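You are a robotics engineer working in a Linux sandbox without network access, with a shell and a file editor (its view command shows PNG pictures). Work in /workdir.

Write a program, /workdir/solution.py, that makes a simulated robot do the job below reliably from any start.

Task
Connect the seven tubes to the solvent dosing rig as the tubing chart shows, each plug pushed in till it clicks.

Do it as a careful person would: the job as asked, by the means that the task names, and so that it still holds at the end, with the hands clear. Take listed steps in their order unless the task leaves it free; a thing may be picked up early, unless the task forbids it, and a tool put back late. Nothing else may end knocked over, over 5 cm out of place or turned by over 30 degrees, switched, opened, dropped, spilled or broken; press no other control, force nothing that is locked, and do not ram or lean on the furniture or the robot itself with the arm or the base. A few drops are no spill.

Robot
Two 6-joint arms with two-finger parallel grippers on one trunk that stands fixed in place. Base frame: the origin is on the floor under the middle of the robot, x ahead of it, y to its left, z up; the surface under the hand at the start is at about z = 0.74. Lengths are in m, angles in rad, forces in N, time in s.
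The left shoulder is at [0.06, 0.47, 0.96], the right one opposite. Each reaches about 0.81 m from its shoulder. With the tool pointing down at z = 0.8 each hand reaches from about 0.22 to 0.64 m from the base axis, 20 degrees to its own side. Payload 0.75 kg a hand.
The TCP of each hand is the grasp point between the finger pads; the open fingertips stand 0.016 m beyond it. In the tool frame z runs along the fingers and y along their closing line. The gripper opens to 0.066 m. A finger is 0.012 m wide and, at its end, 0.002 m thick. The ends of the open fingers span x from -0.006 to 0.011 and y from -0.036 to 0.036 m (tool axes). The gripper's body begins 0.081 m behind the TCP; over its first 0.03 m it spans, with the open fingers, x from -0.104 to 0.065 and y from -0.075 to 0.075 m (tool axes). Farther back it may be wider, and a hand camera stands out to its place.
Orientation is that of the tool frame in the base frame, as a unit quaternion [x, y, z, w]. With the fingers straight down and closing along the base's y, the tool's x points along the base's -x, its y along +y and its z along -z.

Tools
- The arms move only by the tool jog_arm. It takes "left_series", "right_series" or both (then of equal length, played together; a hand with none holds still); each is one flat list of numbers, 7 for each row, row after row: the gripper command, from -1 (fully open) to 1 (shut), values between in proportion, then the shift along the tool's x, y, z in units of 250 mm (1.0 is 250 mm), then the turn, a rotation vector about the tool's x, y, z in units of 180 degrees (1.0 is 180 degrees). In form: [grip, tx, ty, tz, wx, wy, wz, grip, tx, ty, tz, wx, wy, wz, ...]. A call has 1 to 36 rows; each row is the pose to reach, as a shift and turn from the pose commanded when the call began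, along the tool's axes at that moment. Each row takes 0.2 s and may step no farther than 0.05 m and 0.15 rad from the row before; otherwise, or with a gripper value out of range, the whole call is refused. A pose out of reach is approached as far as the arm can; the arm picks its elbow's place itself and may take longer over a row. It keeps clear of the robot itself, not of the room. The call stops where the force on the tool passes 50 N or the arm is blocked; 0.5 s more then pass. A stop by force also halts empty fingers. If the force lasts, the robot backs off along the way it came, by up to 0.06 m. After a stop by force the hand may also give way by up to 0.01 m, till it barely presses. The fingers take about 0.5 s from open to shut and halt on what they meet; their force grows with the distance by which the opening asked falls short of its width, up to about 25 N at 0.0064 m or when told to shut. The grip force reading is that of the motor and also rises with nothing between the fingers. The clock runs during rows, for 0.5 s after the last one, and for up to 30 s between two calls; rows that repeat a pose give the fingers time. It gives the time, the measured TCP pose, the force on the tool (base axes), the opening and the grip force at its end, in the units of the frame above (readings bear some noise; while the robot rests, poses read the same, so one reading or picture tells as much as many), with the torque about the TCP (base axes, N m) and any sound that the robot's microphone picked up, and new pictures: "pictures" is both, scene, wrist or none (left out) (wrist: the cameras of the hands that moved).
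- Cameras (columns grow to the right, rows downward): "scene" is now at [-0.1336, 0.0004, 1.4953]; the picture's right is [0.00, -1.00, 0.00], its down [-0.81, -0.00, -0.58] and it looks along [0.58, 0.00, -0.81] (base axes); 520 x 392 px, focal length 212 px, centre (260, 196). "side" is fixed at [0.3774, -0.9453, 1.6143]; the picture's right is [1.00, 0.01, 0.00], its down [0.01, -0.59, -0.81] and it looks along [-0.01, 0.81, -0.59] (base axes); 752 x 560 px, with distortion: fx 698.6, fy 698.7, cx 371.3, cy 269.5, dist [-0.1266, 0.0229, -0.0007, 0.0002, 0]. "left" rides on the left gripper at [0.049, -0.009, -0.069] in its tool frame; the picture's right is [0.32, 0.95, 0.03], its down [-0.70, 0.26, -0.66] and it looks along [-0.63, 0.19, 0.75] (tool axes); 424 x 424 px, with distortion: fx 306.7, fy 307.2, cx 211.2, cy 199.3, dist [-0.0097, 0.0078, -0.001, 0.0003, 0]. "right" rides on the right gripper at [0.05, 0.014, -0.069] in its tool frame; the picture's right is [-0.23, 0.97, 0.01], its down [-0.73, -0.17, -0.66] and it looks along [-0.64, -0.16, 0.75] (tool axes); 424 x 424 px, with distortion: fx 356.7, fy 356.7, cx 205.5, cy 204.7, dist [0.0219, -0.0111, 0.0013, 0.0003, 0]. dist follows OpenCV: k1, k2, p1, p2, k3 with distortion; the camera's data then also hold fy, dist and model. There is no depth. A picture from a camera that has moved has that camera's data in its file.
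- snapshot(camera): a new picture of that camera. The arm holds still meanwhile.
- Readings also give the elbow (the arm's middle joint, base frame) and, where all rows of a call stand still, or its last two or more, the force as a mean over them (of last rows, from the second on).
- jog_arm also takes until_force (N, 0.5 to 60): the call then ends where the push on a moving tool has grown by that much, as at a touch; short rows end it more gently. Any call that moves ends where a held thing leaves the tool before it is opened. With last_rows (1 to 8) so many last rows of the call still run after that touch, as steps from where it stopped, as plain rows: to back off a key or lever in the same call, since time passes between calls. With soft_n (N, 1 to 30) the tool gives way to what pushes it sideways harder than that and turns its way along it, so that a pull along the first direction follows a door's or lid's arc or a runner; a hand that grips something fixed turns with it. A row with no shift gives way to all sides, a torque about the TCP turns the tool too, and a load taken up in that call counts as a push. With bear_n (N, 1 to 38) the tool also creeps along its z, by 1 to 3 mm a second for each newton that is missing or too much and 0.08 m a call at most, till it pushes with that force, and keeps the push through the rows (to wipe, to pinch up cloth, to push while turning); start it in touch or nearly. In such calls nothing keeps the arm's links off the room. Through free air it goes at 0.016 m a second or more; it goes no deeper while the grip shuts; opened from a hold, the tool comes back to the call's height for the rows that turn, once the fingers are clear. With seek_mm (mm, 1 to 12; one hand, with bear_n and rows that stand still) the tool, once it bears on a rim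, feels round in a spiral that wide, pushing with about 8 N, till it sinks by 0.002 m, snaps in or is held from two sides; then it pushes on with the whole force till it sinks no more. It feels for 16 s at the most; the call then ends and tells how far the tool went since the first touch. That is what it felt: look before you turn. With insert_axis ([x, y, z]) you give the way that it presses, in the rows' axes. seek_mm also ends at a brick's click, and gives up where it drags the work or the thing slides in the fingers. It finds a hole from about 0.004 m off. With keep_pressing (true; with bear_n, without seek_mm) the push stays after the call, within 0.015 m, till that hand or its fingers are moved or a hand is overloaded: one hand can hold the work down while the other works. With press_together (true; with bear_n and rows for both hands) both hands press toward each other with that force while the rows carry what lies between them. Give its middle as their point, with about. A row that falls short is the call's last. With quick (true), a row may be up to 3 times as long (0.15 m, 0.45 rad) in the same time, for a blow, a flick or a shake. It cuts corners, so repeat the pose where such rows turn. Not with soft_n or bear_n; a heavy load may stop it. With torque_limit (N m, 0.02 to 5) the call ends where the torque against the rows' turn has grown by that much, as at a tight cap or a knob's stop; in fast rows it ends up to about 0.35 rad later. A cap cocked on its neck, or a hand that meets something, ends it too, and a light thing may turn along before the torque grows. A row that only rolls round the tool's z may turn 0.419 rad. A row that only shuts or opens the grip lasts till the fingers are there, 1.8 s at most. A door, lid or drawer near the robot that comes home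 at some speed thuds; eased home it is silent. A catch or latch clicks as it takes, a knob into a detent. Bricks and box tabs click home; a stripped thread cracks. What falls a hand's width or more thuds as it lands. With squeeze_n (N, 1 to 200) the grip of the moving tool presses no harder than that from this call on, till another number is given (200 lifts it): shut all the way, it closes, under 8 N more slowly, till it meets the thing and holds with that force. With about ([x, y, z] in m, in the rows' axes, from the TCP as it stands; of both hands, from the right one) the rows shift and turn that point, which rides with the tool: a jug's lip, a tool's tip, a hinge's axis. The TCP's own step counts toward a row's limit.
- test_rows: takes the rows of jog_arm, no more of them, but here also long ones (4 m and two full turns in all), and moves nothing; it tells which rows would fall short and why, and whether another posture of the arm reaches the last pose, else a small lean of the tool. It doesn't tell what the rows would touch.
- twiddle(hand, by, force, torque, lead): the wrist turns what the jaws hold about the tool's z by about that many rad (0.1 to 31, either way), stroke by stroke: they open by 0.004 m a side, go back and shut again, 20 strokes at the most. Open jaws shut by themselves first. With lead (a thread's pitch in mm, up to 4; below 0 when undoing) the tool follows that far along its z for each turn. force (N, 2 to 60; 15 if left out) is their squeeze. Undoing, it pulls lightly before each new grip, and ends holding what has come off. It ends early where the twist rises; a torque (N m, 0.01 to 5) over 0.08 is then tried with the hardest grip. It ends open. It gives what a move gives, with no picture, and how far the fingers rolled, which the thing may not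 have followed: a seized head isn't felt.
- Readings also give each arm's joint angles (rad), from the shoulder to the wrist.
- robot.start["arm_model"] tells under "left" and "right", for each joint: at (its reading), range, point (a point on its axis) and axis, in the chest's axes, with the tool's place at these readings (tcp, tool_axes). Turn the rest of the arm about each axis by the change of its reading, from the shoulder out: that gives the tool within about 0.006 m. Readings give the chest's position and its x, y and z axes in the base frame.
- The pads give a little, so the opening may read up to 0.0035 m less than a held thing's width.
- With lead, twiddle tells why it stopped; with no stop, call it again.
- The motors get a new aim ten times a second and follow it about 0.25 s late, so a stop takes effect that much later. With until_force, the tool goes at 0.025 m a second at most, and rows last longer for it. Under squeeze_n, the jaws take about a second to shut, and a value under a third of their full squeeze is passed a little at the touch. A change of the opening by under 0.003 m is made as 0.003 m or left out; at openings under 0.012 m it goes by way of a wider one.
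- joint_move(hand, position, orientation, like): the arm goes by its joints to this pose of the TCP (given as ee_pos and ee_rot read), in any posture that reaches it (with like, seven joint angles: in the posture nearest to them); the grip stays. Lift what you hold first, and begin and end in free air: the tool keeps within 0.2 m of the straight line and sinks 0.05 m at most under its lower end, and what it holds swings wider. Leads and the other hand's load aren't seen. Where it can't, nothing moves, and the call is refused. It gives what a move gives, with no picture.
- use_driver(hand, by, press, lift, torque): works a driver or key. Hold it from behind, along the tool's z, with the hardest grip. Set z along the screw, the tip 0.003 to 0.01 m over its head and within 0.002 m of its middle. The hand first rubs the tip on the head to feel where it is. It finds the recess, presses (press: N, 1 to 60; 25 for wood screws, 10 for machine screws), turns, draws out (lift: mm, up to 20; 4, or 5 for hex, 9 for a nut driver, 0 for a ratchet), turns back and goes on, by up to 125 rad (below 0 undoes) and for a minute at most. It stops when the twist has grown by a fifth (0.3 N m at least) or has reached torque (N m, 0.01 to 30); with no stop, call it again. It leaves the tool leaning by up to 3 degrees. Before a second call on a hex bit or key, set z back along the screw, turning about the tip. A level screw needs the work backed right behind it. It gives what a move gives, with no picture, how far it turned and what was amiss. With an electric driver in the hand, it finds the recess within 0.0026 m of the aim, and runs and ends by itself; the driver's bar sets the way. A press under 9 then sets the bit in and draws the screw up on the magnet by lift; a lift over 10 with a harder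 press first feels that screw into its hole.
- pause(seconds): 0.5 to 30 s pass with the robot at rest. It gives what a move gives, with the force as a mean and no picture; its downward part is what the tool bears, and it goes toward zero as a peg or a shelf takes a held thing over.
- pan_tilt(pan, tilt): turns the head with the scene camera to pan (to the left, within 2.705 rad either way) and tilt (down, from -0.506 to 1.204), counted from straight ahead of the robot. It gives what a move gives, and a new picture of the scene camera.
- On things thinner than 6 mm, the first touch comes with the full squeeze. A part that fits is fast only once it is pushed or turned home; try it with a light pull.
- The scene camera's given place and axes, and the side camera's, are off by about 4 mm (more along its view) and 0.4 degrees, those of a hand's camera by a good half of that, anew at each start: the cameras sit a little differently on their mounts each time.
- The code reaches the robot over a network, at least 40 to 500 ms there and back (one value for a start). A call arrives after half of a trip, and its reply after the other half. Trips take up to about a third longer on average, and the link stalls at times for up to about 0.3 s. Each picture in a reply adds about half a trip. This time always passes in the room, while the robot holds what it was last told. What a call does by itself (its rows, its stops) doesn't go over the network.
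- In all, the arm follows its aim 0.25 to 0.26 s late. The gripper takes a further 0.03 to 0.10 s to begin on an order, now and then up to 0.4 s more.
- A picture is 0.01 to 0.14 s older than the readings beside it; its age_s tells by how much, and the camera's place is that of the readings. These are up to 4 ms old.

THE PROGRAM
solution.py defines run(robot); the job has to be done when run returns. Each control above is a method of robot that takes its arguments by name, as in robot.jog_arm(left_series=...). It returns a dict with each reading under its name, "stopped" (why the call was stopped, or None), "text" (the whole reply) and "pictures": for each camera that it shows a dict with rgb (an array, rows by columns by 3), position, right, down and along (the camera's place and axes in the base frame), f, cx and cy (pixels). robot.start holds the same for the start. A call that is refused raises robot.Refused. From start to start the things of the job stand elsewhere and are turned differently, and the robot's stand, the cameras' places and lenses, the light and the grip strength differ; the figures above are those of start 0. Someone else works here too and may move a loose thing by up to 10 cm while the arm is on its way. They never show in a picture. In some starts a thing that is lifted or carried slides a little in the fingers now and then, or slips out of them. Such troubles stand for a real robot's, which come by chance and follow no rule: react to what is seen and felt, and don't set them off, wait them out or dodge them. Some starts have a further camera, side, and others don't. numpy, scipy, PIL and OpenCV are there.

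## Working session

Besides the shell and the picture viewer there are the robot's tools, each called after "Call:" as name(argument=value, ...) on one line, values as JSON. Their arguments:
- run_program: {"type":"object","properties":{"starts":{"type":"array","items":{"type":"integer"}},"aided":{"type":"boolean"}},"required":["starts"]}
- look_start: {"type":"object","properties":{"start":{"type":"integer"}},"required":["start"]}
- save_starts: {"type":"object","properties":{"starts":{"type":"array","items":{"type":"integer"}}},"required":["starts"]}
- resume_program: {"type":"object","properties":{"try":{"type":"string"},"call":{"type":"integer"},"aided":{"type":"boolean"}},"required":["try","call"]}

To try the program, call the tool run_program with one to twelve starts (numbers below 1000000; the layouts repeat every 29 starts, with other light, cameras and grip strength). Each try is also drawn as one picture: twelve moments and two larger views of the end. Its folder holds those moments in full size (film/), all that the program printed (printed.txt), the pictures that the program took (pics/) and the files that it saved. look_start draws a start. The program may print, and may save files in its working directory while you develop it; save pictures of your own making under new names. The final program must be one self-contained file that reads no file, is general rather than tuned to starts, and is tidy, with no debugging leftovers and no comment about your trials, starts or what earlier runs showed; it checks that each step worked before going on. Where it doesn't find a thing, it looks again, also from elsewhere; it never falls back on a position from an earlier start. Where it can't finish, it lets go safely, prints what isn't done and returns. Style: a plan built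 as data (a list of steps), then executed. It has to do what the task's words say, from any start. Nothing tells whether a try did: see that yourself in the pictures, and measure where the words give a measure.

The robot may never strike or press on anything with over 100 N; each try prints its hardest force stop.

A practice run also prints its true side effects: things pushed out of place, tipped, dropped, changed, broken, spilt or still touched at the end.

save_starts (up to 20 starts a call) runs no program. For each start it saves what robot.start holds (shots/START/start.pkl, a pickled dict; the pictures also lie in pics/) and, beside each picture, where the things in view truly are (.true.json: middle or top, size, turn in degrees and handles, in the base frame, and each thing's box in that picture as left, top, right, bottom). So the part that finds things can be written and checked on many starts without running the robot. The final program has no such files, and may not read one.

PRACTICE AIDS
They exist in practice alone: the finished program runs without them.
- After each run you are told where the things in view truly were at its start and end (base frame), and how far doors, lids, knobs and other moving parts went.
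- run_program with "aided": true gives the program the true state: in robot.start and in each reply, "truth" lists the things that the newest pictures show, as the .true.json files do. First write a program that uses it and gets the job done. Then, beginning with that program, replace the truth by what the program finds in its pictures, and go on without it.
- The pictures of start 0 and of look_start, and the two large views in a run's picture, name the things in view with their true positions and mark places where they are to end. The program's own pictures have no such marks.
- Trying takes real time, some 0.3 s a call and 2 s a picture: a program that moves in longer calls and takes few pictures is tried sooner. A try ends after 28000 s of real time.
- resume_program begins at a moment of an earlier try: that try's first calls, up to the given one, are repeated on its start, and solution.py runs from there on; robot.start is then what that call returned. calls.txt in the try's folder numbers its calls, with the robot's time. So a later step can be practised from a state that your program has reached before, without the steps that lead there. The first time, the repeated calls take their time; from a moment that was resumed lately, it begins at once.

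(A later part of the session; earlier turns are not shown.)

```bash
cd /workdir && cat src/h_job.py
```

```text
# -------------------------------------------------------------------- the job

PORT_NAMES = ("tank 1", "tank 2", "tank 3", *(f"valve {n}" for n in range(1, 7)), "valve OUT", "pump IN",
              "tank 4", "tank 5", "tank 6")
SEATED_DEPTH = 6.0 * MM
MOST_ROUNDS, MOST_SEARCHES = 70, 8

# Views of the rig for calibration, as (port, distance, yaw, pitch in degrees).
RIG_VIEWS = {
    "left": [(2, 0.36, 0, 10), (3, 0.28, -0.15, 15), (1, 0.23, 0.5, 15), (0, 0.16, 0, 22), (2, 0.16, 0, 28),
             (5, 0.24, -0.65, 15), (5, 0.16, 0, 30), (9, 0.17, 0, 38), (6, 0.22, 0.6, 15)],
    "right": [(12, 0.36, 0, 10), (11, 0.28, 0.15, 15), (12, 0.23, -0.55, 15), (13, 0.16, 0, 28),
              (11, 0.16, 0, 30), (10, 0.17, 0, 38), (9, 0.2, 0.3, 30), (11, 0.24, 0.7, 15)]}


@dataclass(frozen=True)
class Connection:
    """One plug of a tube and the port that it belongs in."""
    colour: str
    port: int

    def __str__(self):
        return f"{self.colour} tube to {PORT_NAMES[self.port]}"


class Job:
    def __init__(self, robot):
        self.robot = robot
        self.space = Workspace(robot)
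        self.hands = Handling(self.space)
        self.overview = None
        self.calibration = None
        self.connections = []
        self.edges = []
        self.planner = Planner(self.hands)
        self.busy = self.space.arms[0]

    @property
    def rig(self):
        return self.space.rig

    @property
    def port_colours(self):
        return [connection.colour for connection in self.connections]

    def open_connections(self):
        return [c for c in self.connections if c.port not in self.space.seated]

    def made_connections(self):
        return [c for c in self.connections if c.port in self.space.seated]

    def use(self, arm):
        """One arm works at a time; the other waits at the side."""
        self.space.rest(self.space.other(arm))
        self.busy = arm
        return arm

    # -- getting ready

    def stand_clear(self):
        for arm in self.space.arms:
            rest = self.space.rest_posture(arm)
            try:
                arm.swing_to(rest)
            except Setback:
                self.hands.shift(arm, 0.08 * UP)
                arm.play([arm.aim_for(rest)])
                arm.swing_to(rest)

    def find_rig(self):
        for pan, tilt in ((0.1, 0.85), (0.4, 0.7), (-0.3, 0.7), (0.0, 1.0)):
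            self.overview = Picture(self.robot.pan_tilt(pan=pan, tilt=tilt)["pictures"]["scene"])
            rig, tanks = spot_rig(self.overview)
            note('rig', rig.state, tanks)
            if tanks > 2.2:
                self.space.rig = rig
                self.calibration = Calibration(self.space)
                return
        raise Setback("the rig wasn't found")

    def calibrate(self, arm):
        self.use(arm)
        for turned in (0.0, 0.2, -0.2):
            marks = 0
            for port, distance, yaw, pitch in RIG_VIEWS[arm.name]:
                with suppress(Setback):
                    view = self.space.look(arm, self.rig.port(port) + 0.02 * UP, distance, self.rig.yaw + yaw + turned, pitch * DEG)
                    marks += self.calibration.add(arm, view)
            self.calibration.add_fingers(arm)
            note('cal', marks, len(self.calibration.tips), self.rig.state, np.round(arm.error[:6] / DEG, 1), round(self.calibration.miss, 2), rig=self.rig.state, err=[a.error for a in self.space.arms], fingers=[a.fingers for a in self.space.arms])
            if marks >= 15 and self.calibration.miss < 2:
                return
        raise Setback(f"the {arm.name} camera didn't make out the ports")

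    def study_chart(self):
        middle = spot_chart(self.overview, self.rig)
        views = ((0.5, 0.0), (0.53, -0.07), (0.53, 0.07), (0.42, 0.0), (0.53, -0.16), (0.53, 0.16))
        for arm, (distance, y) in product(self.space.arms, views):
            with suppress(Setback):
                view = self.space.look(self.use(arm), chart_points(self.rig, 0.2, middle + y), distance,
                                       self.rig.yaw - 0.3 * arm.side, 55 * DEG, sight=(0.026, 0, 0.017))
                colours = read_chart(view, self.rig, middle + y)
                note('chart', round(middle, 2), colours and ''.join(c[-1] if c == BLACK else c[0] for c in colours))
                if colours:
                    self.connections = [Connection(colour, port) for port, colour in enumerate(colours)]
                    return
        raise Setback("the chart couldn't be read")

    # -- seeing how the tubes lie

    def survey(self, attempt):
        """The tubes as seen along the rig from both sides, and the table's edge; each attempt looks from elsewhere."""
        rig, views = self.rig, []
        x, turned = ((-0.15, 0), (-0.11, 0.3), (-0.19, -0.3))[attempt % 3]
        for arm in (self.busy, self.space.other(self.busy)):
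            target = raised(rig, complex(x, 0.035 + 0.285 * arm.side), 0)
            views.append(self.space.look(arm, target, 0.47, rig.yaw - (1.5 - turned) * arm.side, -22 * DEG, sight=(-0.02, 0, 0.017)))
        table = TableMap(rig, views, self.edges)
        tubes = [table.tube(colour, self.port_colours, self.space.seated) for colour in COLOURS]
        unseen = [tube.line[end] for tube in tubes if tube for end in tube.loose if end not in tube.plugs]
        for spot in unseen[:2]:
            with suppress(Setback):
                target = raised(rig, spot, 0)
                arm = self.use(self.hands.nearest_first(target)[0])
                views.append(self.space.look(arm, target, 0.3, rig.yaw - 0.5 * arm.side, -5 * DEG, sight=(0.012, 0, 0.017)))
        if unseen:
            table = TableMap(rig, views, self.edges)
            tubes = [table.tube(colour, self.port_colours, self.space.seated) for colour in COLOURS]
        note('survey', attempt, len(views), ' '.join(f"{t.colour[:3]}{round(length(t.line) * 100)}{'?' * (len(t.loose) - len(t.plugs))}" for t in tubes if t), round(table.edge, 3), lines={t.colour: t.line for t in tubes if t}, seated=self.space.seated, views=len(views))
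        return [tube for tube in tubes if tube], table.edge

    def look_closely(self, move):
        """The move worked out anew from a close look at its node, and the plug seen there if it is an end."""
        arm, rig, tube = self.use(move.arm), self.rig, move.tube
        across = arm.chain.pose(move.posture)[1][:, 1]
        yaw = rig.yaw if move.kind == "rake" else np.arctan2(-across[0], across[1])
        target = raised(rig, move.spot, PLUG_HEIGHT)
        view = self.space.look(arm, target, 0.19, yaw, 5 * DEG, sight=(0.016, 0, 0.017))
        if move.node in ENDS:
            plug = next(iter(find_plugs(view, rig, tube.colour, tube.ports.values(), target, heading(tube.plugs[move.node].yaw))), None)
            seen = plug and (plug.place, plug.yaw)
        else:
            plug, seen = None, find_stretch(view, rig, tube.colour, move.spot)
        if not seen:
            raise Setback("the tube isn't where it was seen")
        note('close', tube.colour, np.round((seen[0] - target) * 1e3, 1), plug and round(wrap(plug.yaw - tube.plugs[move.node].yaw) / DEG), 'match', plug and round(plug.match, 2), 'crowd', round(sum(ramp(distance_to(o.line, move.spot), 0.018, 0.008) for o in self.planner.others(tube)), 2), place=seen[0], yaw=seen[1])
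        move = self.planner.work_out(move, *seen)
        if not move:
            raise Setback("the tube can't be taken as it lies")
        return move, plug

    # -- doing it

    def make(self, move, plug):
        arm = self.use(move.arm)
        if move.kind == "rake":
            self.hands.rake(arm, move.posture, move.goal)
        elif move.kind == "drag":
            self.hands.drag(arm, move.posture, move.goal, PICK_OPENING if plug else TUBE_OPENING,
                            0.1 if self.planner.hanging(move.tube) else 0.03)
        else:
            port = move.tube.ports[move.node]
            self.hands.pick(arm, plug, move.posture)
            self.hands.insert(arm, port)
            self.space.seated.add(port)

    def put_aside(self, tube, end):
        """Lay a held plug down where it lies free and its tube has no urge to spring away."""
        arm, rig = self.busy, self.rig
        goals, yaws = map(np.ravel, np.meshgrid(np.add.outer(np.arange(-0.24, -0.1, 0.04), 1j * np.arange(-0.42, 0.5, 0.04)),
                                                np.array([-90, -50, 0, 50, 90]) * DEG))
        loops = np.tile(loop_between(tube.ports), (len(goals), 1))
        lines = drawn(loops, np.full(len(goals), end), goals, yaws, tube.seated)
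        seat = SEATS[tube.ports[end]]
        costs = self.planner.awkwardness(tube, lines, end, tube.seated) + 6 * abs(lines[:, end] - goals) + 0.5 * abs(goals - seat)
        costs += sum(0.6 * ramp(distance_to(other.line, lines[:, end]), 0.04, 0.01) for other in self.planner.others(tube))
        costs += sum(5 * ramp(abs(goals - tube.line[node]), TUBE_LENGTH - 0.07, TUBE_LENGTH - 0.03) for node in tube.seated)
        for i, pitch in product(np.argsort(costs)[:80], np.clip(arm.hold.pitch, [5 * DEG, 25 * DEG], [45 * DEG, 35 * DEG])):
            posture = self.hands.pick_posture(arm, raised(rig, goals[i], 0), rig.yaw + yaws[i], pitch, 0)
            if posture is not None:
                note('aside', np.round(goals[i], 2), round(yaws[i] / DEG), round(costs[i], 2))
                self.hands.lay_down(arm, posture, CARRY_HEIGHT)
                return

    def recover(self, move=None):
        """Lay down whatever the working hand holds and lift it clear."""
        arm = self.busy
        if move and arm.hold and arm.gap > 8 * MM:
            with suppress(Setback):
                self.put_aside(move.tube, move.node)
        if arm.opening == SHUT and arm.gap > 0.8 * MM:
            with suppress(Setback):
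                self.hands.shift(arm, -max(0.0, self.rig.local(arm.place)[0] + 0.11) * self.rig.inward)
                self.hands.shift(arm, (self.rig.table + 6 * MM + tip_drop(arm.axes, LOOSE_OPENING) - arm.place[2]) * UP)
        for _ in range(3):
            if arm.opening == SHUT or arm.place[2] < self.rig.table + 0.06:
                with suppress(Setback):
                    self.hands.let_go(arm, 0.07 * UP)

    def depth_in(self, connection):
        """How deep its plug is seen to sit, or None; a doubt is checked from other sides."""
        arm, depths = self.use(self.hands.nearest_first(self.rig.port(connection.port))[0]), []
        for yaw in (0.0, -0.45, 0.45):
            view = self.space.look(arm, self.rig.port(connection.port) - 0.015 * self.rig.inward, 0.18,
                                   self.rig.yaw + yaw * arm.side, 10 * DEG)
            depth = seat_depth(view, self.rig, connection.colour, connection.port)
            note('depth', connection, depth and round(depth * 1e3, 1))
            depths += [] if depth is None else [depth]
            if (depth or 0) > SEATED_DEPTH or (depth is None and connection.port not in self.space.seated):
                break
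        return max(depths, default=None)

    def inspect(self, connections):
        """Look at these ports; a plug that hangs loose in one is put in anew."""
        for connection in connections:
            depth = self.depth_in(connection)
            if depth is not None and depth > SEATED_DEPTH and connection.port in self.space.seated:
                continue
            self.space.seated.discard(connection.port)
            if depth is not None:
                self.hands.take_at_port(self.busy, connection.colour, connection.port, depth)
                self.hands.insert(self.busy, connection.port)
                self.space.seated.add(connection.port)

    def connect_all(self):
        """Look, plan and make the plan's first move, till every plug has clicked and is seen to sit."""
        searches = 0
        for _ in range(MOST_ROUNDS):
            move = None
            searches += 1
            try:
                if not self.open_connections() or sum(arm.heard("pop") for arm in self.space.arms):
                    self.inspect(self.made_connections()[::int(self.busy.side)])
                elif searches == MOST_SEARCHES // 2:
                    self.inspect(self.open_connections())
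                if not self.open_connections():
                    return
                move = self.planner.next_move(*self.survey(searches - 1))
                if move:
                    searches = 0
                    note('MOVE', move.kind, move.tube.colour, 'tube to', PORT_NAMES[move.tube.ports[ENDS[move.node > 7]]], move.arm.name, move.node, np.round(move.spot, 3), np.round(move.shift, 2), round(move.turn / DEG), spot=move.spot, shift=move.shift)
                    self.planner.remember(move)
                    self.make(*self.look_closely(move))
            except Exception as trouble:
                note('SETBACK', move and move.tube.colour, trouble, '' if isinstance(trouble, Setback) else _tb.format_exc())
                print(f"Setback{f' with the {move.tube.colour} tube' if move else ''}: {trouble}")
                self.recover(move)
            if searches >= MOST_SEARCHES:
                raise Setback("no way to go on was found")
        raise Setback("it took too many moves")

    def clear_hands(self):
        self.recover()
        for arm in (self.busy, self.space.other(self.busy)):
            self.space.rest(arm)

    def give_up(self, steps_left, trouble):
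        with suppress(Exception):
            self.clear_hands()
        print(f"Stopped: {trouble}")
        print("Not done:", "; ".join(map(str, self.open_connections() or steps_left)))


def run(robot):
    job = Job(robot)
    left, right = job.space.arms
    plan = [("stand clear", job.stand_clear, ()),
            ("find the rig", job.find_rig, ()),
            ("calibrate the right arm", job.calibrate, (right,)),
            ("calibrate the left arm", job.calibrate, (left,)),
            ("read the chart", job.study_chart, ()),
            ("connect and check the tubes", job.connect_all, ()),
            ("clear the hands", job.clear_hands, ())]
    for done, (_, step, arguments) in enumerate(plan):
        try:
            step(*arguments)
        except Exception as trouble:
            note('GIVEUP', _tb.format_exc())
            return job.give_up([name for name, _, _ in plan[done:]], trouble)
    print("All seven tubes are connected as the chart shows.")
```

```bash
cd /workdir && cat src/f_hand.py
```

```text
# ------------------------------------------------------------------- handling

PICK_OPENING, LOOSE_OPENING, TUBE_OPENING = 22 * MM, 20 * MM, 16 * MM
GRIP_DEPTH, LINE_UP_HEIGHT, CARRY_HEIGHT = 13 * MM, 22 * MM, 0.07
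PUSHES = (5, 13, 19, 25, 31, 36)
CLICKS = ("snap", "click")

# Where the pin feels for the hole at each approach: left and up in mm, and whether it sweeps about.
SEARCHES = ([(0, 0, False), (0, 2, False)],
            [(0, 0, False), (0, -2, False), (2.2, 0.5, False), (-2.2, 0.5, False)],
            [(0, 1, True), (0, 4, True), (-2, 2, True), (2, 2, True)])

# Ways to hold the shut fingers as a rake, facing the rig or leaning sideways:
# yaw, pitch and roll in degrees, and how near to the rig the tips can then get.
RAKES = ([(yaw, pitch, roll, 13 * MM) for pitch, yaw, roll in product((30, 38, 45), (0, 20, -20), (0, 12, -12))]
         + [(side * yaw, pitch, -side * roll, 3 * MM)
            for pitch, roll, yaw, side in product((5, 15, 25, -10), (33, 39, 43), (90, 80), (1, -1))])


def tip_drop(axes, opening):
    """How far the lowest fingertip corner is under the TCP."""
    return -(hand_outline(opening)[:8] @ axes[2]).min()


class Handling:
    """The things that a hand does with a plug."""

    def __init__(self, space):
        self.space = space

    def on_table(self, arm, place, axes, opening, room=4 * MM):
        """The posture with the TCP over place and the fingertips on the table, or None."""
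        drop = tip_drop(axes, opening)
        low = np.r_[place[:2], self.space.rig.table + drop]
        posture = self.space.reach(arm, low, axes, opening, room)
        if posture is None or (hand_outline(opening)[32:] @ axes[2]).min() + drop < 0.012:
            return None
        clear = all(self.space.reach(arm, low + rise * UP, axes, opening, room) is not None for rise in (0.025, 0.05))
        return posture if clear else None

    def pick_posture(self, arm, place, yaw, pitch, roll, opening=PICK_OPENING):
        axes = tool_axes(yaw, pitch, roll)
        return self.on_table(arm, place - GRIP_DEPTH * axes[:, 2], axes, opening, room=7 * MM)

    @cache
    def port_roll(self, arm, port, pitch):
        """The least roll about the plug with which the arm can work at a port between its neighbours, or None."""
        rig = self.space.rig
        neighbours = {port - 1, port + 1} & set(range(len(PORT_Y)))
        for roll in np.array([0, 7, -7, 14, -14, 21, -21]) * DEG:
            axes = tool_axes(rig.yaw, pitch, roll)
            home = rig.port(port) - GRIP_DEPTH * axes[:, 2] - 12 * MM * rig.inward
            if all(self.space.reach(arm, home - out * rig.inward, axes, 13 * MM, room, neighbours) is not None
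                   for out, room in ((0, 2 * MM), (0.04, 2 * MM), (-0.012, -1))):
                return roll
        return None

    def nearest_first(self, place):
        return sorted(self.space.arms, key=lambda arm: np.linalg.norm(arm.chain.shoulder - place))

    def way_to_insert(self, place, yaw, port, favourite=None):
        """Arm and posture that best pick a plug so that it can go on into its port, or None."""
        ways = []
        for arm, pitch in product(self.space.arms, np.array([30, 25, 35, 40, 45]) * DEG):
            port_roll = self.port_roll(arm, port, pitch)
            for roll in np.array([0, 8, -8, 15, -15]) * DEG if port_roll is not None else ():
                posture = self.pick_posture(arm, place, yaw, pitch, roll)
                if posture is not None:
                    stretch = np.linalg.norm(arm.chain.shoulder - self.space.rig.port(port))
                    cost = abs(pitch - 30 * DEG) + abs(port_roll) + 3 * abs(roll) + stretch + 0.1 * (arm is not favourite)
                    ways.append((cost, (arm, posture)))
                    break
        return min(ways, key=lambda way: way[0], default=(0, None))[1]

    def way_to_drag(self, place, yaw, shift, twist, opening):
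        """Arm and postures to take what lies at place and lay it down shifted and turned, or None."""
        for roll, pitch, arm, flip in product(np.array([0, 9, -9, 18, -18, 26, -26]) * DEG, np.array([12, 0, 25, 38]) * DEG,
                                              self.nearest_first(place + shift / 2), (0, np.pi)):
            posture = self.pick_posture(arm, place, yaw + flip, pitch, roll, opening)
            if posture is not None:
                goal = self.pick_posture(arm, place + shift, yaw + flip + twist, pitch, 0, opening)
                if goal is not None and abs(goal[5] - posture[5]) < 2.8:
                    return arm, posture, goal
        return None

    def way_to_rake(self, place, shift):
        """Arm and postures to set the shut fingertips behind the tube at place and shift them, or None."""
        rig = self.space.rig
        gap = max(-rig.local(place)[0], 5 * MM)
        for (yaw, pitch, roll, nearest), arm in product(RAKES, self.nearest_first(place)):
            axes = tool_axes(rig.yaw + yaw * DEG, pitch * DEG, roll * DEG)
            behind = place + min(0.011, gap - nearest) * rig.inward - axes @ FINGERTIPS.mean(0)
            posture = self.on_table(arm, behind, axes, SHUT, room=0) if gap > 1.4 * nearest else None
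            goal = None if posture is None else self.on_table(arm, place + shift - axes @ FINGERTIPS.mean(0), axes, SHUT)
            if goal is not None:
                return arm, posture, goal
        return None

    def lower(self, arm, posture, opening, press=2.5, slant=0.0):
        """Come down from above till the fingertips rest on the table."""
        place, axes = arm.chain.pose(posture)
        up = UP - slant * self.space.rig.inward
        self.space.go(arm, arm.moved(posture, 0.05 * up), opening)
        above = arm.moved(posture, LINE_UP_HEIGHT * up)
        senses = np.where(posture >= above, 1.0, -1.0)
        senses[0] = np.sign(arm.chain.levers(posture)[0] @ self.space.rig.inward)
        aim = arm.aim_for(above + senses * PLAY)
        for _ in range(3):
            arm.play(np.linspace(aim - senses * RUN_UP, aim, 3)[[0, 0, 1, 2]])
            aim = aim + above - arm.posture
            if abs((arm.place - place - LINE_UP_HEIGHT * up) @ axes[:, 1]) < 1.5 * MM:
                break
        aim = posture - (arm.posture - arm.aim) - arm.chain.levers(posture) @ UP * press / STIFFNESS
        arm.play([(arm.aim + aim) / 2, aim])
        note('lowered', np.round((arm.place - place) @ rot_z(np.arctan2(axes[0, 1], -axes[1, 1]) + np.pi) * 1e3, 1), np.round(turn_vector(axes.T @ arm.axes) / DEG, 1), arm.reply[arm.name + '_wrist_force'])

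    def shift(self, arm, by, opening=None, picture=False):
        """Move the hand straight by a vector, or by as much of it as the arm can."""
        for share in (1, 0.7, 0.4, 0):
            goal = arm.chain.joints(arm.place + share * by, arm.axes)
            way = goal is not None and arm.straight(arm.posture, goal, 0.02)
            if way:
                return arm.play([arm.aim_for(q) for q in way], opening, picture)

    def pick(self, arm, plug, posture):
        """Take a plug off the table."""
        self.lower(arm, posture, PICK_OPENING)
        arm.play([arm.aim] * 3, SHUT)
        middle, axis = (plug.place + 0.5 * MM * UP - arm.place) @ arm.axes, heading(plug.yaw) @ arm.axes
        note('gripped', plug.colour, 'table', round((arm.place[2] - tip_drop(arm.axes, arm.gap) - self.space.rig.table) * 1e3, 1), 'mid', np.round(middle * 1e3, 1), 'pitch', round(np.arctan2(axis[2], -axis[0]) / DEG, 1), 'gap', arm.gap, arm.reply[arm.name + '_finger_force'])
        self.check_grip(arm)
        if arm.gap > 12.3 * MM * self.space.rig.scale:
            raise Setback("the fingers hold more than the plug")
        arm.hold = Hold(plug.colour, middle * (1, 0, 1), np.arctan2(axis[2], -axis[0]))
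        self.shift(arm, CARRY_HEIGHT * UP)
        self.check_grip(arm)

    def check_grip(self, arm):
        if arm.gap < 8 * MM:
            raise Setback("the fingers hold no plug")

    def drag(self, arm, posture, goal, opening, height):
        """Take a plug or a bit of tube, carry it over the table and lay it down.

        A pinched tube is too thin to be felt; the next look tells whether it came along.
        """
        self.lower(arm, posture, opening)
        arm.play([arm.aim] * 3, SHUT)
        note('pinched', arm.gap, round((arm.place[2] - tip_drop(arm.axes, arm.gap) - self.space.rig.table) * 1e3, 1))
        if opening == PICK_OPENING and arm.gap < 0.8 * MM:
            raise Setback("the fingers missed the plug")
        self.shift(arm, height * UP)
        self.lay_down(arm, goal, height)

    def lay_down(self, arm, posture, height):
        self.space.go(arm, arm.moved(posture, height * UP), slow=True)
        arm.play([arm.aim_for(arm.moved(posture, rise * UP)) for rise in np.linspace(height, -4 * MM, 3 + int(height / 0.025))[1:]])
        self.let_go(arm, 0.07 * UP)

    def let_go(self, arm, away):
        arm.hold = None
        arm.play([arm.aim] * 2, LOOSE_OPENING)
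        self.shift(arm, away)

    def rake(self, arm, posture, goal):
        """Set the shut fingertips down behind a tube and draw it over the table."""
        self.lower(arm, posture, SHUT, press=1.0, slant=0.35)
        way = arm.straight(posture, goal, 0.012)
        if not way:
            raise Setback("the arm can't draw the tube out")
        senses = np.sign(goal - posture)
        arm.play([arm.aim_for(q + senses * PLAY) - arm.chain.levers(q) @ UP * 3 / STIFFNESS for q in way])
        note('raked', np.round((arm.place - arm.chain.pose(posture)[0]) * 1e3, 1), arm.reply[arm.name + '_wrist_force'])
        self.shift(arm, 0.07 * UP)

    def insert(self, arm, port):
        """Carry the held plug to a port, feel its pin into the hole and push till it clicks."""
        rig = self.space.rig
        feeler = Feeler(self, arm, port)
        for search in SEARCHES:
            feeler.hover()
            self.check_grip(arm)
            arm.hold = see_hold(arm, arm.hold, rig.scale)
            feeler = Feeler(self, arm, port)
            feeler.touch_face()
            if any(feeler.probe((y * MM, z * MM), sweep) > 2.5 * MM for y, z, sweep in search) and feeler.push():
                return self.let_go(arm, 0.05 * (UP - 0.3 * rig.inward))
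            feeler.back_out()
        raise Setback("the plug didn't go in")

    def take_at_port(self, arm, colour, port, depth):
        """Take hold of a plug that hangs loose in its port, and draw it out."""
        rig = self.space.rig
        pitch = 28 * DEG
        axes = tool_axes(rig.yaw, pitch, self.port_roll(arm, port, pitch) or 0.0)
        middle = rig.port(port) + (depth - PIN_TIP * rig.scale) * rig.inward
        self.lower(arm, arm.chain.joints(middle - GRIP_DEPTH * axes[:, 2], axes), LOOSE_OPENING + 2 * MM, press=0)
        arm.play([arm.aim] * 3, SHUT)
        arm.hold = Hold(colour, (middle - arm.place) @ arm.axes * (1, 0, 1), pitch)
        self.check_grip(arm)
        Feeler(self, arm, port).back_out()


class Feeler:
    """Fine moves of a held plug at a port.

    The joints stick and give, so each approach ends with all of them turning the
    same way, and a force is made by aiming each joint ahead by its own give.
    """

    def __init__(self, hands, arm, port):
        self.space, self.rig, self.arm = hands.space, hands.space.rig, arm
        pitches = min(arm.hold.pitch, 56 * DEG) + np.array([0, 2, -2, 4, -4, 6]) * DEG
        pitch = next((pitch for pitch in pitches if hands.port_roll(arm, port, pitch) is not None), None)
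        if pitch is None or np.cross(arm.hold.axis, FINGERTIPS[0] - arm.hold.middle)[1] < 1.5 * MM:
            raise Setback("the plug sits badly in the fingers")
        self.axes = tool_axes(self.rig.yaw, pitch, hands.port_roll(arm, port, pitch))
        self.hole = self.rig.port(port)
        self.tip = arm.hold.middle + PIN_TIP * self.rig.scale * arm.hold.axis
        self.senses = np.sign(self.posture(0) - self.posture(-0.01))
        self.give = arm.chain.levers(self.posture(0)) @ self.rig.axes / STIFFNESS[:, None]
        self.lag = SAG + arm.error[:6]

    def posture(self, depth, offset=(0, 0)):
        posture = self.arm.chain.joints(self.hole + self.rig.axes @ (depth, *offset) - self.axes @ self.tip, self.axes)
        if posture is None:
            raise Setback("the port is out of reach with this grip")
        return posture

    def pin(self):
        """The pin's tip from the hole, in the rig's axes."""
        return (self.arm.place + self.arm.axes @ self.tip - self.hole) @ self.rig.axes

    def aim(self, depth, offset, push=0.0, stir=(0, 0), beat=0):
        force = (push, stir[0] * np.cos(beat * np.pi / 2), stir[1] * np.sin(beat * np.pi / 2))
        return self.posture(depth, offset) - self.lag + self.give @ force

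    def hover(self):
        self.space.go(self.arm, self.posture(-0.025, (0, CARRY_HEIGHT - PORT_OVER_TABLE + PLUG_HEIGHT)), picture=True, slow=True)

    def touch_face(self):
        """Touch the face above the hole, to learn how far along the camera's line of sight the pin's tip is."""
        self.lag = self.space.draw_up(self.arm, self.posture(-0.016, (0, 9 * MM)), self.senses)
        sight = (self.tip - self.arm.eye) * (1, 0, 1)
        self.tip += sight / (sight @ self.arm.hold.axis) * (1.0 * MM - self.probe((0, 9 * MM), sweep=False))

    def line_up(self, offset):
        for _ in range(3):
            aim = self.aim(-4 * MM, offset)
            back = aim - self.senses * np.maximum(np.abs(aim - self.aim(-0.02, offset)), RUN_UP)
            self.arm.play([back, back, (back + aim) / 2, aim])
            self.lag = self.arm.posture - self.arm.aim
            note('  lined', np.round(self.pin() * 1e3, 1), pin=self.pin())
            if np.linalg.norm(self.pin()[1:] - offset) < (0.8 * MM if offset[1] < 0.008 else 2 * MM):
                return

    def probe(self, offset, sweep):
        """Press the pin lightly at an offset from the hole; gives how deep it got."""
        self.line_up(offset)
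        if self.arm.gap < 8 * MM:
            raise Setback("the plug has left the fingers")
        if sweep:
            aims = [self.aim(min(3, i - 3) * MM, offset, max(0, i - 6) * 0.3, (3, 4.5), i) for i in range(1, 17)]
        else:
            aims = [self.aim(depth * MM, offset) for depth in (-2, 0, 1.5, 3)]
            aims += [self.aim(3 * MM, offset, 2 + i / 4, (1.5, 3), i) for i in range(8)]
        self.arm.play(aims + [self.aim(3 * MM, offset, 4)])
        note(' probe', np.round(np.array(offset) * 1e3, 1), sweep, np.round(self.pin() * 1e3, 1), self.arm.reply[self.arm.name + '_wrist_force'], self.arm.gap, pin=self.pin())
        return self.pin()[0]

    def push(self):
        """Push ever harder, stirring against the friction, till the plug clicks."""
        self.arm.heard(*CLICKS)
        for low, high in zip(PUSHES, PUSHES[1:]):
            depth, *offset = self.pin() + (2 * MM, 0, 0)
            aims = [self.aim(depth, offset, low + (high - low) * i / 8, (1.5, 4.5), i) for i in range(1, 9)]
            with suppress(Setback):
                self.arm.play(aims + [self.aim(depth, offset, high)])
            note(' push', high, np.round(self.pin() * 1e3, 1), self.arm.reply[self.arm.name + '_wrist_force'], self.arm.gap)
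            clicked = self.arm.heard(*CLICKS)
            if clicked or self.pin()[0] > 0.016 or self.arm.gap < 8 * MM:
                break
        slack = self.arm.aim_for(self.arm.posture)
        self.arm.play([(self.arm.aim + slack) / 2, slack])
        note(' slack', np.round(self.pin() * 1e3, 1), pin=self.pin())
        return clicked or self.arm.heard(*CLICKS)

    def back_out(self):
        offset = self.pin()[1:]
        self.arm.play([self.aim(depth * MM, offset, push) for depth, push in ((0, -3), (-5, -8), (-15, -10), (-30, -6), (-45, -4))])
```

```bash
cd /workdir && cat src/e_tubes.py; cat dev/retrace.py; cat dev/brief.py
```

```text
# ---------------------------------------------------------------------- tubes
# Places on the table are complex numbers here, x + iy in the rig's axes, and a
# tube is a line of such nodes from the middle of one plug to that of the other.

NODES, TUBE_LENGTH = 16, 0.445
ENDS = (0, NODES - 1)
MAP = np.add.outer(np.arange(-0.36, 0.03, 2 * MM), 1j * np.arange(-0.6, 0.62, 2 * MM))
SEATS = -0.012 + 1j * PORT_Y
BENDING, PLUG_DRAG = 0.8, 4.0


@dataclass(eq=False)
class Tube:
    """A tube as last seen.  Its ports and its loose plugs are keyed by end node; node 0 has the left port."""
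    colour: str
    line: np.ndarray
    ports: dict
    plugs: dict
    seated: list

    @property
    def loose(self):
        return [end for end in ENDS if end not in self.seated]

    @cached_property
    def loop(self):
        """Its line once both ends are in."""
        return loop_between(self.ports) if self.loose else self.line


def flat(rig, place):
    x, y, _ = rig.local(place)
    return complex(x, y)


def raised(rig, spots, height):
    """Points in the base frame at a height over places on the table."""
    return rig.at(np.stack([np.real(spots), np.imag(spots), np.full(np.shape(spots), height - PORT_OVER_TABLE)], -1))


def spaced(line, count):
    along = np.r_[0, np.cumsum(np.abs(np.diff(line)))]
    return np.interp(np.linspace(0, along[-1], count), along, line)


def length(line):
    return np.abs(np.diff(line)).sum(-1)


def distance_to(line, spots):
    return np.abs(np.subtract.outer(spots, spaced(line, 80))).min(-1)


def loop_between(ports):
    """About how a tube hangs between its two ports."""
    left, right = SEATS[list(ports.values())]
    t, arm = np.linspace(0, 1, 40), np.arange(0.05, 0.4, 5 * MM)[:, None]
    bulge = 0.6j * max(0.0, 0.22 - abs(left - right))
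    loops = left + (right - left) * t * t * (3 - 2 * t) + 3 * t * (1 - t) * (bulge * (1 - 2 * t) - arm)
    return spaced(loops[np.abs(length(loops) - TUBE_LENGTH).argmin()], NODES)


def bearings(lines, seated):
    """The direction of each line at its nodes, counted so that a finished loop runs from -pi to 0."""
    angles = np.unwrap(np.angle(np.gradient(lines, axis=-1)))
    excess = (angles - np.linspace(-np.pi, 0, NODES))[..., seated or slice(None)].mean(-1, keepdims=True)
    return angles - excess + wrap(excess)


def strands(view):
    """For each tube colour, how surely each pixel of a view shows a line of it, however thin."""
    cast = cv2.medianBlur(np.uint8(255 * view.rgb), 41).astype(np.float32) + 1
    ground = cv2.blur(cv2.morphologyEx(cv2.blur(view.grey, (3, 3)), cv2.MORPH_CLOSE, np.ones((31, 31))), (9, 9))
    shade = view.rgb / (cast * ((ground + 1e-3) / cast.mean(-1))[..., None])
    ink, tint = 1 - shade.min(-1), np.ptp(shade, axis=-1)
    hue = cv2.cvtColor(shade, cv2.COLOR_RGB2HSV)[..., 0]
    core = ramp(ink / (cv2.dilate(ink, np.ones((5, 5))) + 1e-3), 0.45, 0.7) * ramp(ink, 0.08, 0.16)
    layers = {colour: core * hue_share(hue, colour) * ramp(tint, 0.03, 0.06) * ramp(tint - 0.15 * ink, 0, 0.02) for colour in HUES}
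    ridge = cv2.morphologyEx(ink, cv2.MORPH_TOPHAT, np.ones((9, 9)))
    layers[BLACK] = core * np.maximum(ramp(ridge, 0.14, 0.24), shares(view)[BLACK]) * ramp(tint - 0.15 * ink, 0.02, 0)
    return {colour: np.float32(layer * ~view.fingers) for colour, layer in layers.items()}


def find_stretch(view, rig, colour, spot):
    """Place and direction of the bit of tube that lies nearest to spot, or None."""
    x, y = square_grid(0.045, 0.5 * MM)
    spots = spot + x + 1j * y
    shown = np.uint8(view.sample(strands(view)[colour] * shares(view)[colour], raised(rig, spots, 2.5 * MM)) > 0.3)
    spots = spots[cv2.erode(shown, np.ones((3, 3))) > 0]
    if not len(spots) or abs(spots - spot).min() > 0.03:
        return None
    spots = spots[abs(spots - spots[abs(spots - spot).argmin()]) < 0.012]
    return raised(rig, spots.mean(), 2 * MM), rig.yaw + np.angle(np.square(spots - spots.mean()).sum()) / 2


class TableMap:
    """The table from above, pieced together from views: how much each place shows each colour."""

    def __init__(self, rig, views, edges):
        """The table's front edge as seen in these views is added to edges, the list of earlier sightings."""
        self.rig, self.views = rig, views
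        points = raised(rig, MAP, 3 * MM)
        nearness = np.array([view.sample(np.float32(~view.fingers), points) / np.linalg.norm(points - view.place, axis=-1)
                             for view in views])
        light = np.choose(nearness.argmax(0), [view.sample(cv2.medianBlur(view.value, 5), points) for view in views])
        light = np.log(light[:54, abs(MAP[0].imag) < 0.35] + 0.02)
        edges.append(MAP[max(find_peaks(np.percentile(light[4:] - light[:-4], 60, axis=1), height=0.1)[0], default=0) + 2, 0].real)
        self.edge = np.median(edges)
        # The views overlap, or a raised tube would fall between them.
        parts = [(view, strands(view), (near > 0.85 * nearness[:2].max(0)) & (MAP.real > self.edge + 2 * MM))
                 for view, near in zip(views, nearness)]
        self.layers = {colour: np.max([view.sample(lines[colour], points) * part for view, lines, part in parts], axis=0)
                       for colour in COLOURS}

    @staticmethod
    def cell(spot):
        return np.abs(MAP[:, 0].real - spot.real).argmin() * MAP.shape[1] + np.abs(MAP[0].imag - spot.imag).argmin()

    def seeming(self, colour, port):
        """Where on the map the plug in this port shows."""
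        seat = raised(self.rig, SEATS[port], PORT_OVER_TABLE)
        eyes = sorted((view.place for view in self.views[:2]), key=lambda eye: np.linalg.norm(eye - seat))
        spots = [flat(self.rig, eye + (seat - eye) * (self.rig.table - eye[2]) / (seat[2] - eye[2])) for eye in eyes]
        return max(spots, key=lambda spot: self.layers[colour][abs(MAP - spot + 0.03) < 0.025].sum() > 15)

    def chances(self, colour):
        """How likely the tube of that colour is at each place; beyond the edge it can't be seen."""
        return np.maximum(self.layers[colour], 0.7 * (MAP.real < self.edge))

    def ways_from(self, colour, cell):
        """Cost of the best way along that colour from a cell to all others, and each one's forerunner."""
        hidden = np.max([layer for other, layer in self.layers.items() if other != colour], axis=0)
        toll = (1 + (25 - 17 * hidden) * (1 - self.chances(colour)) ** 2).ravel()
        index = np.arange(MAP.size).reshape(MAP.shape)
        pairs = [(index[1:], index[:-1]), (index[:, 1:], index[:, :-1]), (index[1:, 1:], index[:-1, :-1]), (index[1:, :-1], index[:-1, 1:])]
        a, b = (np.concatenate([part.ravel() for part in side]) for side in zip(*pairs))
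        graph = csr_matrix(((toll[a] + toll[b]) / 2 * np.abs(MAP.flat[a] - MAP.flat[b]), (a, b)), shape=(MAP.size,) * 2)
        return dijkstra(graph, directed=False, indices=cell, return_predecessors=True)

    def far_ends(self, colour, spot):
        """For each of the largest stretches of that colour, its place farthest from spot."""
        on = (self.layers[colour] > 0.4) & (MAP.real < 0)
        stretches = ndimage.label(cv2.dilate(np.uint8(on), np.ones((15, 15))))[0] * on
        far = abs(MAP - spot)
        far += 0.5 * np.minimum(self.ways_from(colour, self.cell(spot))[0].reshape(MAP.shape), 1.5 * far)
        return [MAP.flat[np.argmax(far * (stretches == label))] for label, _ in Counter(stretches[on]).most_common(3)] or [spot]

    def with_overhang(self, line):
        """A line that breaks off at the table's edge, drawn on to full length as if the table went on."""
        missing = TUBE_LENGTH - length(line)
        return spaced(np.r_[line, line[-1] - missing], NODES) if line[-1].real < self.edge + min(0.045, missing) else line

    def follow(self, colour, start, end):
        """The tube's line between two places."""
        before = self.ways_from(colour, self.cell(end))[1]
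        cells = [self.cell(start)]
        while before[cells[-1]] >= 0:
            cells.append(before[cells[-1]])
        return spaced(np.r_[start, ndimage.gaussian_filter1d(MAP.flat[cells], 2, mode="nearest")[3:-3], end], NODES)

    def tube(self, colour, port_colours, seated_ports):
        """The tube of that colour with the plugs seen at its loose ends, or None."""
        ports = dict(zip(ENDS, (port for port, other in enumerate(port_colours) if other == colour)))
        seated = [end for end in ENDS if ports[end] in seated_ports]
        found = [plug for view in self.views if len(seated) < 2 for plug in find_plugs(view, self.rig, colour, ports.values())]
        found = distinct(sorted(found, key=lambda plug: 100 * plug.blur - plug.match))
        found = [(flat(self.rig, plug.place), plug) for plug in found if flat(self.rig, plug.place).real > self.edge][:3]
        seats, spots = [self.seeming(colour, ports[end]) for end in seated], [spot for spot, _ in found]
        lines = [self.follow(colour, *seats, *more) for more in combinations(spots, 2 - len(seats))]
        scores = [self.likeness(colour, line) for line in lines]
        if max(scores, default=0) < 0.85 and len(seated) < 2:
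            first = (seats + spots or self.far_ends(colour, self.anywhere(colour)))[0]
            for last in self.far_ends(colour, first):
                lines.append(self.with_overhang(self.follow(colour, first, last)))
                scores.append(self.likeness(colour, lines[-1]) - 0.12)
        line = lines[np.argmax(scores)]
        if seated == [ENDS[1]] or (not seated and line[0].imag < line[-1].imag):
            line = line[::-1]
        for end in seated:
            line = line + (SEATS[ports[end]] - line[end]) * ramp(abs(np.arange(NODES) - end), 4.5, 0)
        if len(seated) == 2 and length(line) < 0.6 * TUBE_LENGTH:
            line = loop_between(ports)
        plugs = {end: plug for end in ENDS for spot, plug in found[::-1] if end not in seated and abs(spot - line[end]) < 0.025}
        for end, plug in plugs.items():
            outward = self.rig.yaw + bearings(line, seated)[end] + np.pi * (end == 0)
            plug.yaw += np.pi * (np.cos(plug.yaw - outward) < -0.5)
        return Tube(colour, line, ports, plugs, seated) if length(line) > 0.08 else None

    def anywhere(self, colour):
        return MAP.flat[cv2.blur(self.layers[colour] * (MAP.real < 0), (9, 9)).argmax()]

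    def likeness(self, colour, line):
        """How much a line looks like the whole tube of that colour: 1 at best."""
        cells = [self.cell(spot) for spot in spaced(line, 50)]
        shown = cv2.dilate(self.chances(colour), np.ones((5, 5))).flat[cells].mean()
        hairpin = ramp(abs(line[3:] - line[:-3]).min() / (length(line) + MM), 0.09, 0.06)
        return shown - abs(length(line) / TUBE_LENGTH - 1) - 0.3 * hairpin


def drawn(lines, nodes, goals, turns, seated=(), release=True):
    """Where tubes come to lie when a node of each is carried to a goal and turned on the way.

    Each tube is a springy rod with dry friction on the table; its seated end nodes stay put.
    """
    count = len(lines)
    rows, steps = np.arange(count), np.diff(lines)
    lengths, angles = np.abs(steps), np.unwrap(np.angle(steps))
    grip = np.zeros((count, NODES))
    grip[rows, nodes] = 1
    seat = np.isin(np.arange(NODES), seated) * 1.0
    drag = np.r_[PLUG_DRAG, np.ones(NODES - 2), PLUG_DRAG]
    bend = np.diff(np.eye(NODES - 1), axis=0)
    bend = BENDING * bend.T @ bend
    first, first_angles, slid = lines, angles, np.full(lines.shape, 0.01)
    for share, held in [(i / 8, 1) for i in range(1, 9)] + [(1, 0)] * release:
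        fixed = 1e5 * (held * grip + seat)
        clamped = 1e-3 * (fixed[:, 1:] + fixed[:, :-1])
        aim = first + share * grip * (goals - first[rows, nodes])[:, None]
        aim_angles = first_angles + share * (grip[:, 1:] + grip[:, :-1]) * turns[:, None]
        last = lines
        for _ in range(3):
            levers = np.concatenate([np.broadcast_to([1, 1j], (count, NODES, 2)),
                                     np.tri(NODES, NODES - 1, -1) * (1j * lengths * np.exp(1j * angles))[:, None]], axis=2)
            friction = drag / np.maximum(slid, 2 * MM)
            across = levers.conj().transpose(0, 2, 1)
            slope = (across @ (friction * (lines - last) + fixed * (lines - aim))[..., None]).real
            curve = (across * (friction + fixed)[:, None] @ levers).real
            slope[:, 2:, 0] += angles @ bend + clamped * (angles - aim_angles)
            curve[:, 2:, 2:] += bend + clamped[:, None] * np.eye(NODES - 1)
            change = -np.linalg.solve(curve, slope)[..., 0]
            change /= np.maximum(1, np.abs(change[:, 2:]).max(1, keepdims=True) / 0.4)
            angles = angles + change[:, 2:]
            lines = np.cumsum(np.c_[lines[:, 0] + change[:, 0] + 1j * change[:, 1], lengths * np.exp(1j * angles)], axis=1)
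            slid = np.abs(lines - last)
    return lines
exec(open('/workdir/dev/load.py').read())
n_=0
for d in sorted(glob.glob(f'runs/{sys.argv[1]}*/log.pkl')):
    T=Try(d.split('/')[1]); J=job(T); E=[]
    for i,k,n in [n for n in T.notes if n[1]=='survey'][int(sys.argv[2])::int(sys.argv[3])]:
        V=[T.view(k) for k in sorted({k for k,c in T.file if k<=i and c!='scene'})[-n['views']:]]
        M=TableMap(T.rig,V,E); n_+=1
        for c in COLOURS:
            t=M.tube(c,J.port_colours,n['seated']); o=n['lines'].get(c)
            if t is None or o is None: print(T.name,i,c,'new',t is not None,'old',o is not None); continue
            dev=distance_to(o,t.line).max()
            if dev>(0.02 if t.loose else 0.045) or len(t.plugs)<len(t.loose): print(T.name,i,c,'loose',len(t.loose),len(t.plugs),'dev %.3f len %.2f -> %.2f'%(dev,length(o),length(t.line)))
print(n_)
import sys,re
for n in sys.argv[1:]:
    out=[];last=None;rep=0
    for l in open(f'/workdir/runs/{n}/out.txt'):
        m=re.match(r'\[(\d+) ([\d.]*)\]\s+(.*)',l)
        if not m:
            if 'Error' in l: out.append(l.strip())
            continue
        c,t,s=m.groups()
        if s.startswith('MOVE'):
            w=s.replace(' tube to ',' ').replace('tank ','T').replace('valve ','V').replace('pump IN','P').split()
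            out.append(f'| {c} {"" if w[1]=="insert" else w[1]+" "}{w[2][:3]}>{w[3]}{w[4][0]}')
        elif s.startswith('SETBACK'):
            k=next((k for k in ('blocked','left the tool','limit at','where it was','hold no plug',"didn't click","didn't go in",'sits badly','missed the','more than','wrong way','as it lies','no clear way','get a view','out of reach') if k in s),s[8:][-40:])
            out.append(f'!{c}:{k}')
        elif 'REFUSED' in s: out.append(f'!{c}:'+s[:60])
        elif '!!' in s and 'snap' not in s and 'stopped' not in s: out.append(f'({c} {s[11:].strip()[:30]})')
    print('==',n,' '.join(out)[:2200])
```

```bash
cd /workdir && cat > dev/crowd.py <<'EOF'
import glob,re,sys
rows=[]
for f in sorted(sum((glob.glob(f'/workdir/runs/{r}*/out.txt') for r in sys.argv[1:]),[])):
    cur=None
    for l in open(f):
        if ' MOVE ' in l:
            if cur: rows.append(cur)
            cur=dict(n=f.split('/')[3],c=l.split()[0][1:],kind=l.split('MOVE ')[1].split()[0],col=l.split('MOVE ')[1].split()[1],crowd=None,gap=None,sb='')
        elif cur and ' close ' in l and 'crowd' in l: cur['crowd']=float(l.split('crowd')[1])
        elif cur and 'gripped' in l: cur['gap']=float(l.split('gap')[1].split()[0])
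        elif cur and 'SETBACK' in l: cur['sb']=l.split('SETBACK')[1].strip()[:50]
    if cur: rows.append(cur)
R=[r for r in rows if r['kind']=='insert' and r['crowd'] is not None]
print(len(R), 'clear:',sum(r['crowd']==0 for r in R),'with setback',sum(r['crowd']==0 and bool(r['sb']) for r in R))
for r in R:
    if r['crowd']>0 or r['sb']: print(r['n'],r['c'],r['col'],r['crowd'],r['gap'],r['sb'])
EOF
python3 dev/crowd.py 013 014; (time python3 dev/retrace.py 014 0 4) 2>&1 | tail -30
```

```text
308 clear: 267 with setback 4
013_start1 37 yellow 0.54 0.0121 
013_start1 293 purple 0.59 0.0117 
013_start1 313 purple 0.77 0.0121 
013_start12 353 purple 0.52 0.0109 
013_start12 375 orange 0.0 0.0 orange the fingers hold no plug
013_start12 387 orange 0.0 0.0 orange the fingers hold no plug
013_start15 57 yellow 0.42 0.0118 
013_start2 56 black 0.06 0.0118 
013_start23 108 yellow 1.9 0.0128 yellow the fingers hold more than the plug
013_start23 140 yellow 0.38 0.0116 
013_start23 230 orange 0.23 0.0114 
013_start23 343 black 0.12 0.0114 
013_start23 364 blue 1.0 0.0112 
013_start23 442 green 0.86 0.0114 
013_start26 82 yellow 0.64 0.0113 
013_start27 129 green 0.26 0.0117 
013_start27 211 yellow 0.47 0.0117 
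013_start27 310 red 0.62 0.0114 
013_start27 375 orange 0.0 None orange the left arm was stopped: stopped in row 1 
013_start3 107 blue 0.15 0.011 
013_start9 52 black 1.38 0.0117 
013_start9 72 black 0.83 0.012 
013_start9 147 blue 0.0 0.0 blue the fingers hold no plug
013_start9 196 blue 0.2 0.0117 
013_start9 217 yellow 0.87 0.0117 
013_start9 261 orange 0.32 0.0114 
014_start0 101 red 0.92 0.0115 
014_start10 59 yellow 0.87 0.0112 
014_start11 45 black 0.08 0.0116 
014_start11 217 red 0.63 0.0116 
014_start13 55 black 0.36 0.011 
014_start13 128 green 0.74 0.011 
014_start13 200 blue 1.05 0.0116 
014_start13 361 purple 0.31 0.011 
014_start16 331 red 1.0 0.0129 red the fingers hold more than the plug
014_start16 426 purple 0.66 0.0185 purple the fingers hold more than the plug
014_start16 439 purple 0.94 0.0178 purple the fingers hold more than the plug
014_start16 452 purple 0.08 0.0112 
014_start17 140 green 0.3 0.0113 
014_start17 199 yellow 0.52 0.0117 
014_start2 127 purple 1.0 0.0135 purple the fingers hold more than the plug
014_start2 139 purple 1.0 0.012 purple the left arm was stopped: stopped in row 24
014_start2 227 purple 0.18 0.0125 purple the plug sits badly in the fingers
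014_start5 127 yellow 0.88 0.011 
014_start5 231 green 0.37 0.011 
014_start10 253 purple loose 2 1 dev 0.003 len 0.46 -> 0.46
014_start14 115 blue loose 1 1 dev 0.071 len 0.45 -> 0.37
014_start14 201 blue loose 0 0 dev 0.045 len 0.44 -> 0.40
014_start2 155 purple loose 1 0 dev 0.004 len 0.30 -> 0.29
014_start5 355 orange new False old False
014_start7 85 orange loose 1 0 dev 0.170 len 0.29 -> 0.42
014_start7 175 orange loose 1 0 dev 0.077 len 0.35 -> 0.41
014_start7 213 orange loose 1 0 dev 0.145 len 0.27 -> 0.41
014_start7 245 orange loose 1 0 dev 0.142 len 0.27 -> 0.41
014_start7 367 orange loose 1 0 dev 0.032 len 0.41 -> 0.41
014_start7 417 orange loose 1 0 dev 0.003 len 0.41 -> 0.41
014_start7 465 orange loose 1 0 dev 0.003 len 0.44 -> 0.44
71

real	4m59.413s
user	5m1.850s
sys	0m1.740s
```

```bash
cd /workdir && cat dev/replan.py; cat dev/load.py; python3 dev/replan.py 1 014_start14 115
```

```text
exec(open('/workdir/dev/load.py').read())
# replan.py cols try call... : trace and plan anew from a logged survey
res=2.4*MM; ims=[];L=[]
X,Y=np.meshgrid(np.arange(0.03,-0.5,-res),np.arange(0.62,-0.5,-res),indexing='ij')
def px(z): return (int(round((0.62-z.imag)/res)),int(round((0.03-z.real)/res)))
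def note(*a,**k):
    if a[0]=='plan': print('   ',*a)
for a in sys.argv[2:]:
    if '_' in a: T=Try(a); continue
    i=int(a); n=[n for n in T.notes if n[0]==i and n[1]=='survey'][0][2]
    V=[T.view(k) for k in sorted({k for k,c in T.file if k<=i and c!='scene'})[-n['views']:]]
    J=job(T); T.sp.seated=set(n['seated']); M=TableMap(T.rig,V,[float(l.split()[-1]) for l in T.out if "survey" in l]); tubes=[t for t in (M.tube(c,J.port_colours,T.sp.seated) for c in COLOURS) if t]
    m=J.planner.next_move(tubes,M.edge)
    print(T.name,i,' '.join(f"{t.colour[:3]}{round(length(t.line)*100)}{'?'*(len(t.loose)-len(t.plugs))}" for t in tubes),round(M.edge,3),m and (m.kind,m.tube.colour,m.node,np.round(m.shift,2),m.arm.name))
    P=raised(T.rig,X+1j*Y,3*MM); src=np.argmax([v.sample(np.float32(~v.fingers),P)/np.linalg.norm(P-v.place,axis=-1) for v in V[:2]],axis=0)
    im=np.uint8(np.clip(np.choose(src[...,None],[v.sample(v.rgb/np.percentile(v.grey,80)*0.85,P) for v in V[:2]]),0,1)*255).copy()
    for t in tubes:
        for z in t.line if t.loose else []: cv2.circle(im,px(z),1,(255,0,255),-1)
    if m:
        cv2.circle(im,px(m.spot),5,(255,0,255),1)
        if m.shift:
            cv2.arrowedLine(im,px(m.spot),px(m.spot+m.shift),(255,0,255),1,tipLength=0.1)
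            for z in drawn(m.tube.line[None],np.array([m.node]),np.array([m.spot+m.shift]),np.array([m.turn]),m.tube.seated)[0]: cv2.circle(im,px(z),1,(0,200,200),-1)
    ims.append(im); L.append(f'{T.name[9:]} {i}')
tile(ims,int(sys.argv[1]),labels=L)
import pickle,sys,json,time,glob,os
for _f in sorted(glob.glob('/workdir/src/*.py')): exec(compile(open(_f).read(),_f,'exec'))
np.set_printoptions(precision=3,suppress=True,linewidth=200)
def note(*a,**k): pass
class Try:
    def __init__(s,name):
        s.d=f'/workdir/runs/{name}'; s.name=name; s.log,s.notes=pickle.load(open(s.d+'/log.pkl','rb')); s.file={}
        for c in ('left','right','scene'):
            F=sorted(glob.glob(f'{s.d}/pics/*_{c}.png'),key=lambda f:int(os.path.basename(f).split('_')[0])); I=[i for i,l in enumerate(s.log) if c in l[2]['pictures']]
            for i,f in zip(I,F): s.file[i,c]=f
        s.start=s.log[0][2]; s.sp=Workspace(s)
        c=[n for n in s.notes if n[1]=='cal'][-1][2]; s.sp.rig=s.rig=Rig(c['rig'])
        for a,e,f in zip(s.sp.arms,c['err'],c['fingers']): a.error=e; a.fingers=f
        s.out=open(s.d+'/out.txt').read().split('\n')
    def calls(s,word): return [int(l[1:].split()[0]) for l in s.out if word in l and l.startswith('[')]
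    def rgb(s,i,c): return cv2.imread(s.file[i,c])[...,::-1].copy()
    def arm(s,i):
        n,k,o=s.log[i]; a=s.sp.arms['right_series' in k or k.get('hand')=='right' or k.get('camera')=='right']
        while 'left_ee_pos' not in s.log[i][2]: i-=1
        for b in s.sp.arms: b.take(s.log[i][2])
        return a
    def view(s,i):
        a=s.arm(i); a.reply=dict(pictures={a.name:dict(s.log[i][2]['pictures'][a.name],rgb=s.rgb(i,a.name))}); v=a.view(); v.raw=s.rgb(i,a.name); return v
def tile(ims,cols,out='v/a.png',size=None,labels=None):
    ims=[np.uint8(np.clip(i*255,0,255)) if i.dtype!=np.uint8 else i for i in ims]; ims=[np.dstack([i]*3) if i.ndim==2 else i for i in ims]
    if size: ims=[cv2.resize(i,size,interpolation=cv2.INTER_CUBIC if size[0]>i.shape[1] else cv2.INTER_AREA) for i in ims]
    ims=[i.copy() for i in ims]
    for i,l in zip(ims,labels or []): cv2.putText(i,str(l),(3,13),0,0.45,(255,0,255),1)
    ims+=[ims[0]*0]*(-len(ims)%cols); cv2.imwrite('/workdir/'+out,np.vstack([np.hstack(ims[i:i+cols]) for i in range(0,len(ims),cols)])[...,::-1])
def job(T):
    J=Job(T); J.space=T.sp; J.hands=Handling(T.sp); J.busy=T.sp.arms[0]; J.planner=Planner(J.hands)
    J.connections=[Connection(dict(zip('roygbpk',COLOURS))[c],i) for i,c in enumerate('royyrobgpkkgbp')]; return J
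    plan blu15:0.00 yel*15:0.69 red*15:0.36 gre*15:0.37 pur*15:0.57 ora*0:0.36
014_start14 115 red44 ora44 yel44 gre44 blu37 pur44 bla44 -0.298 ('insert', 'blue', 15, np.int64(0), 'right')
```

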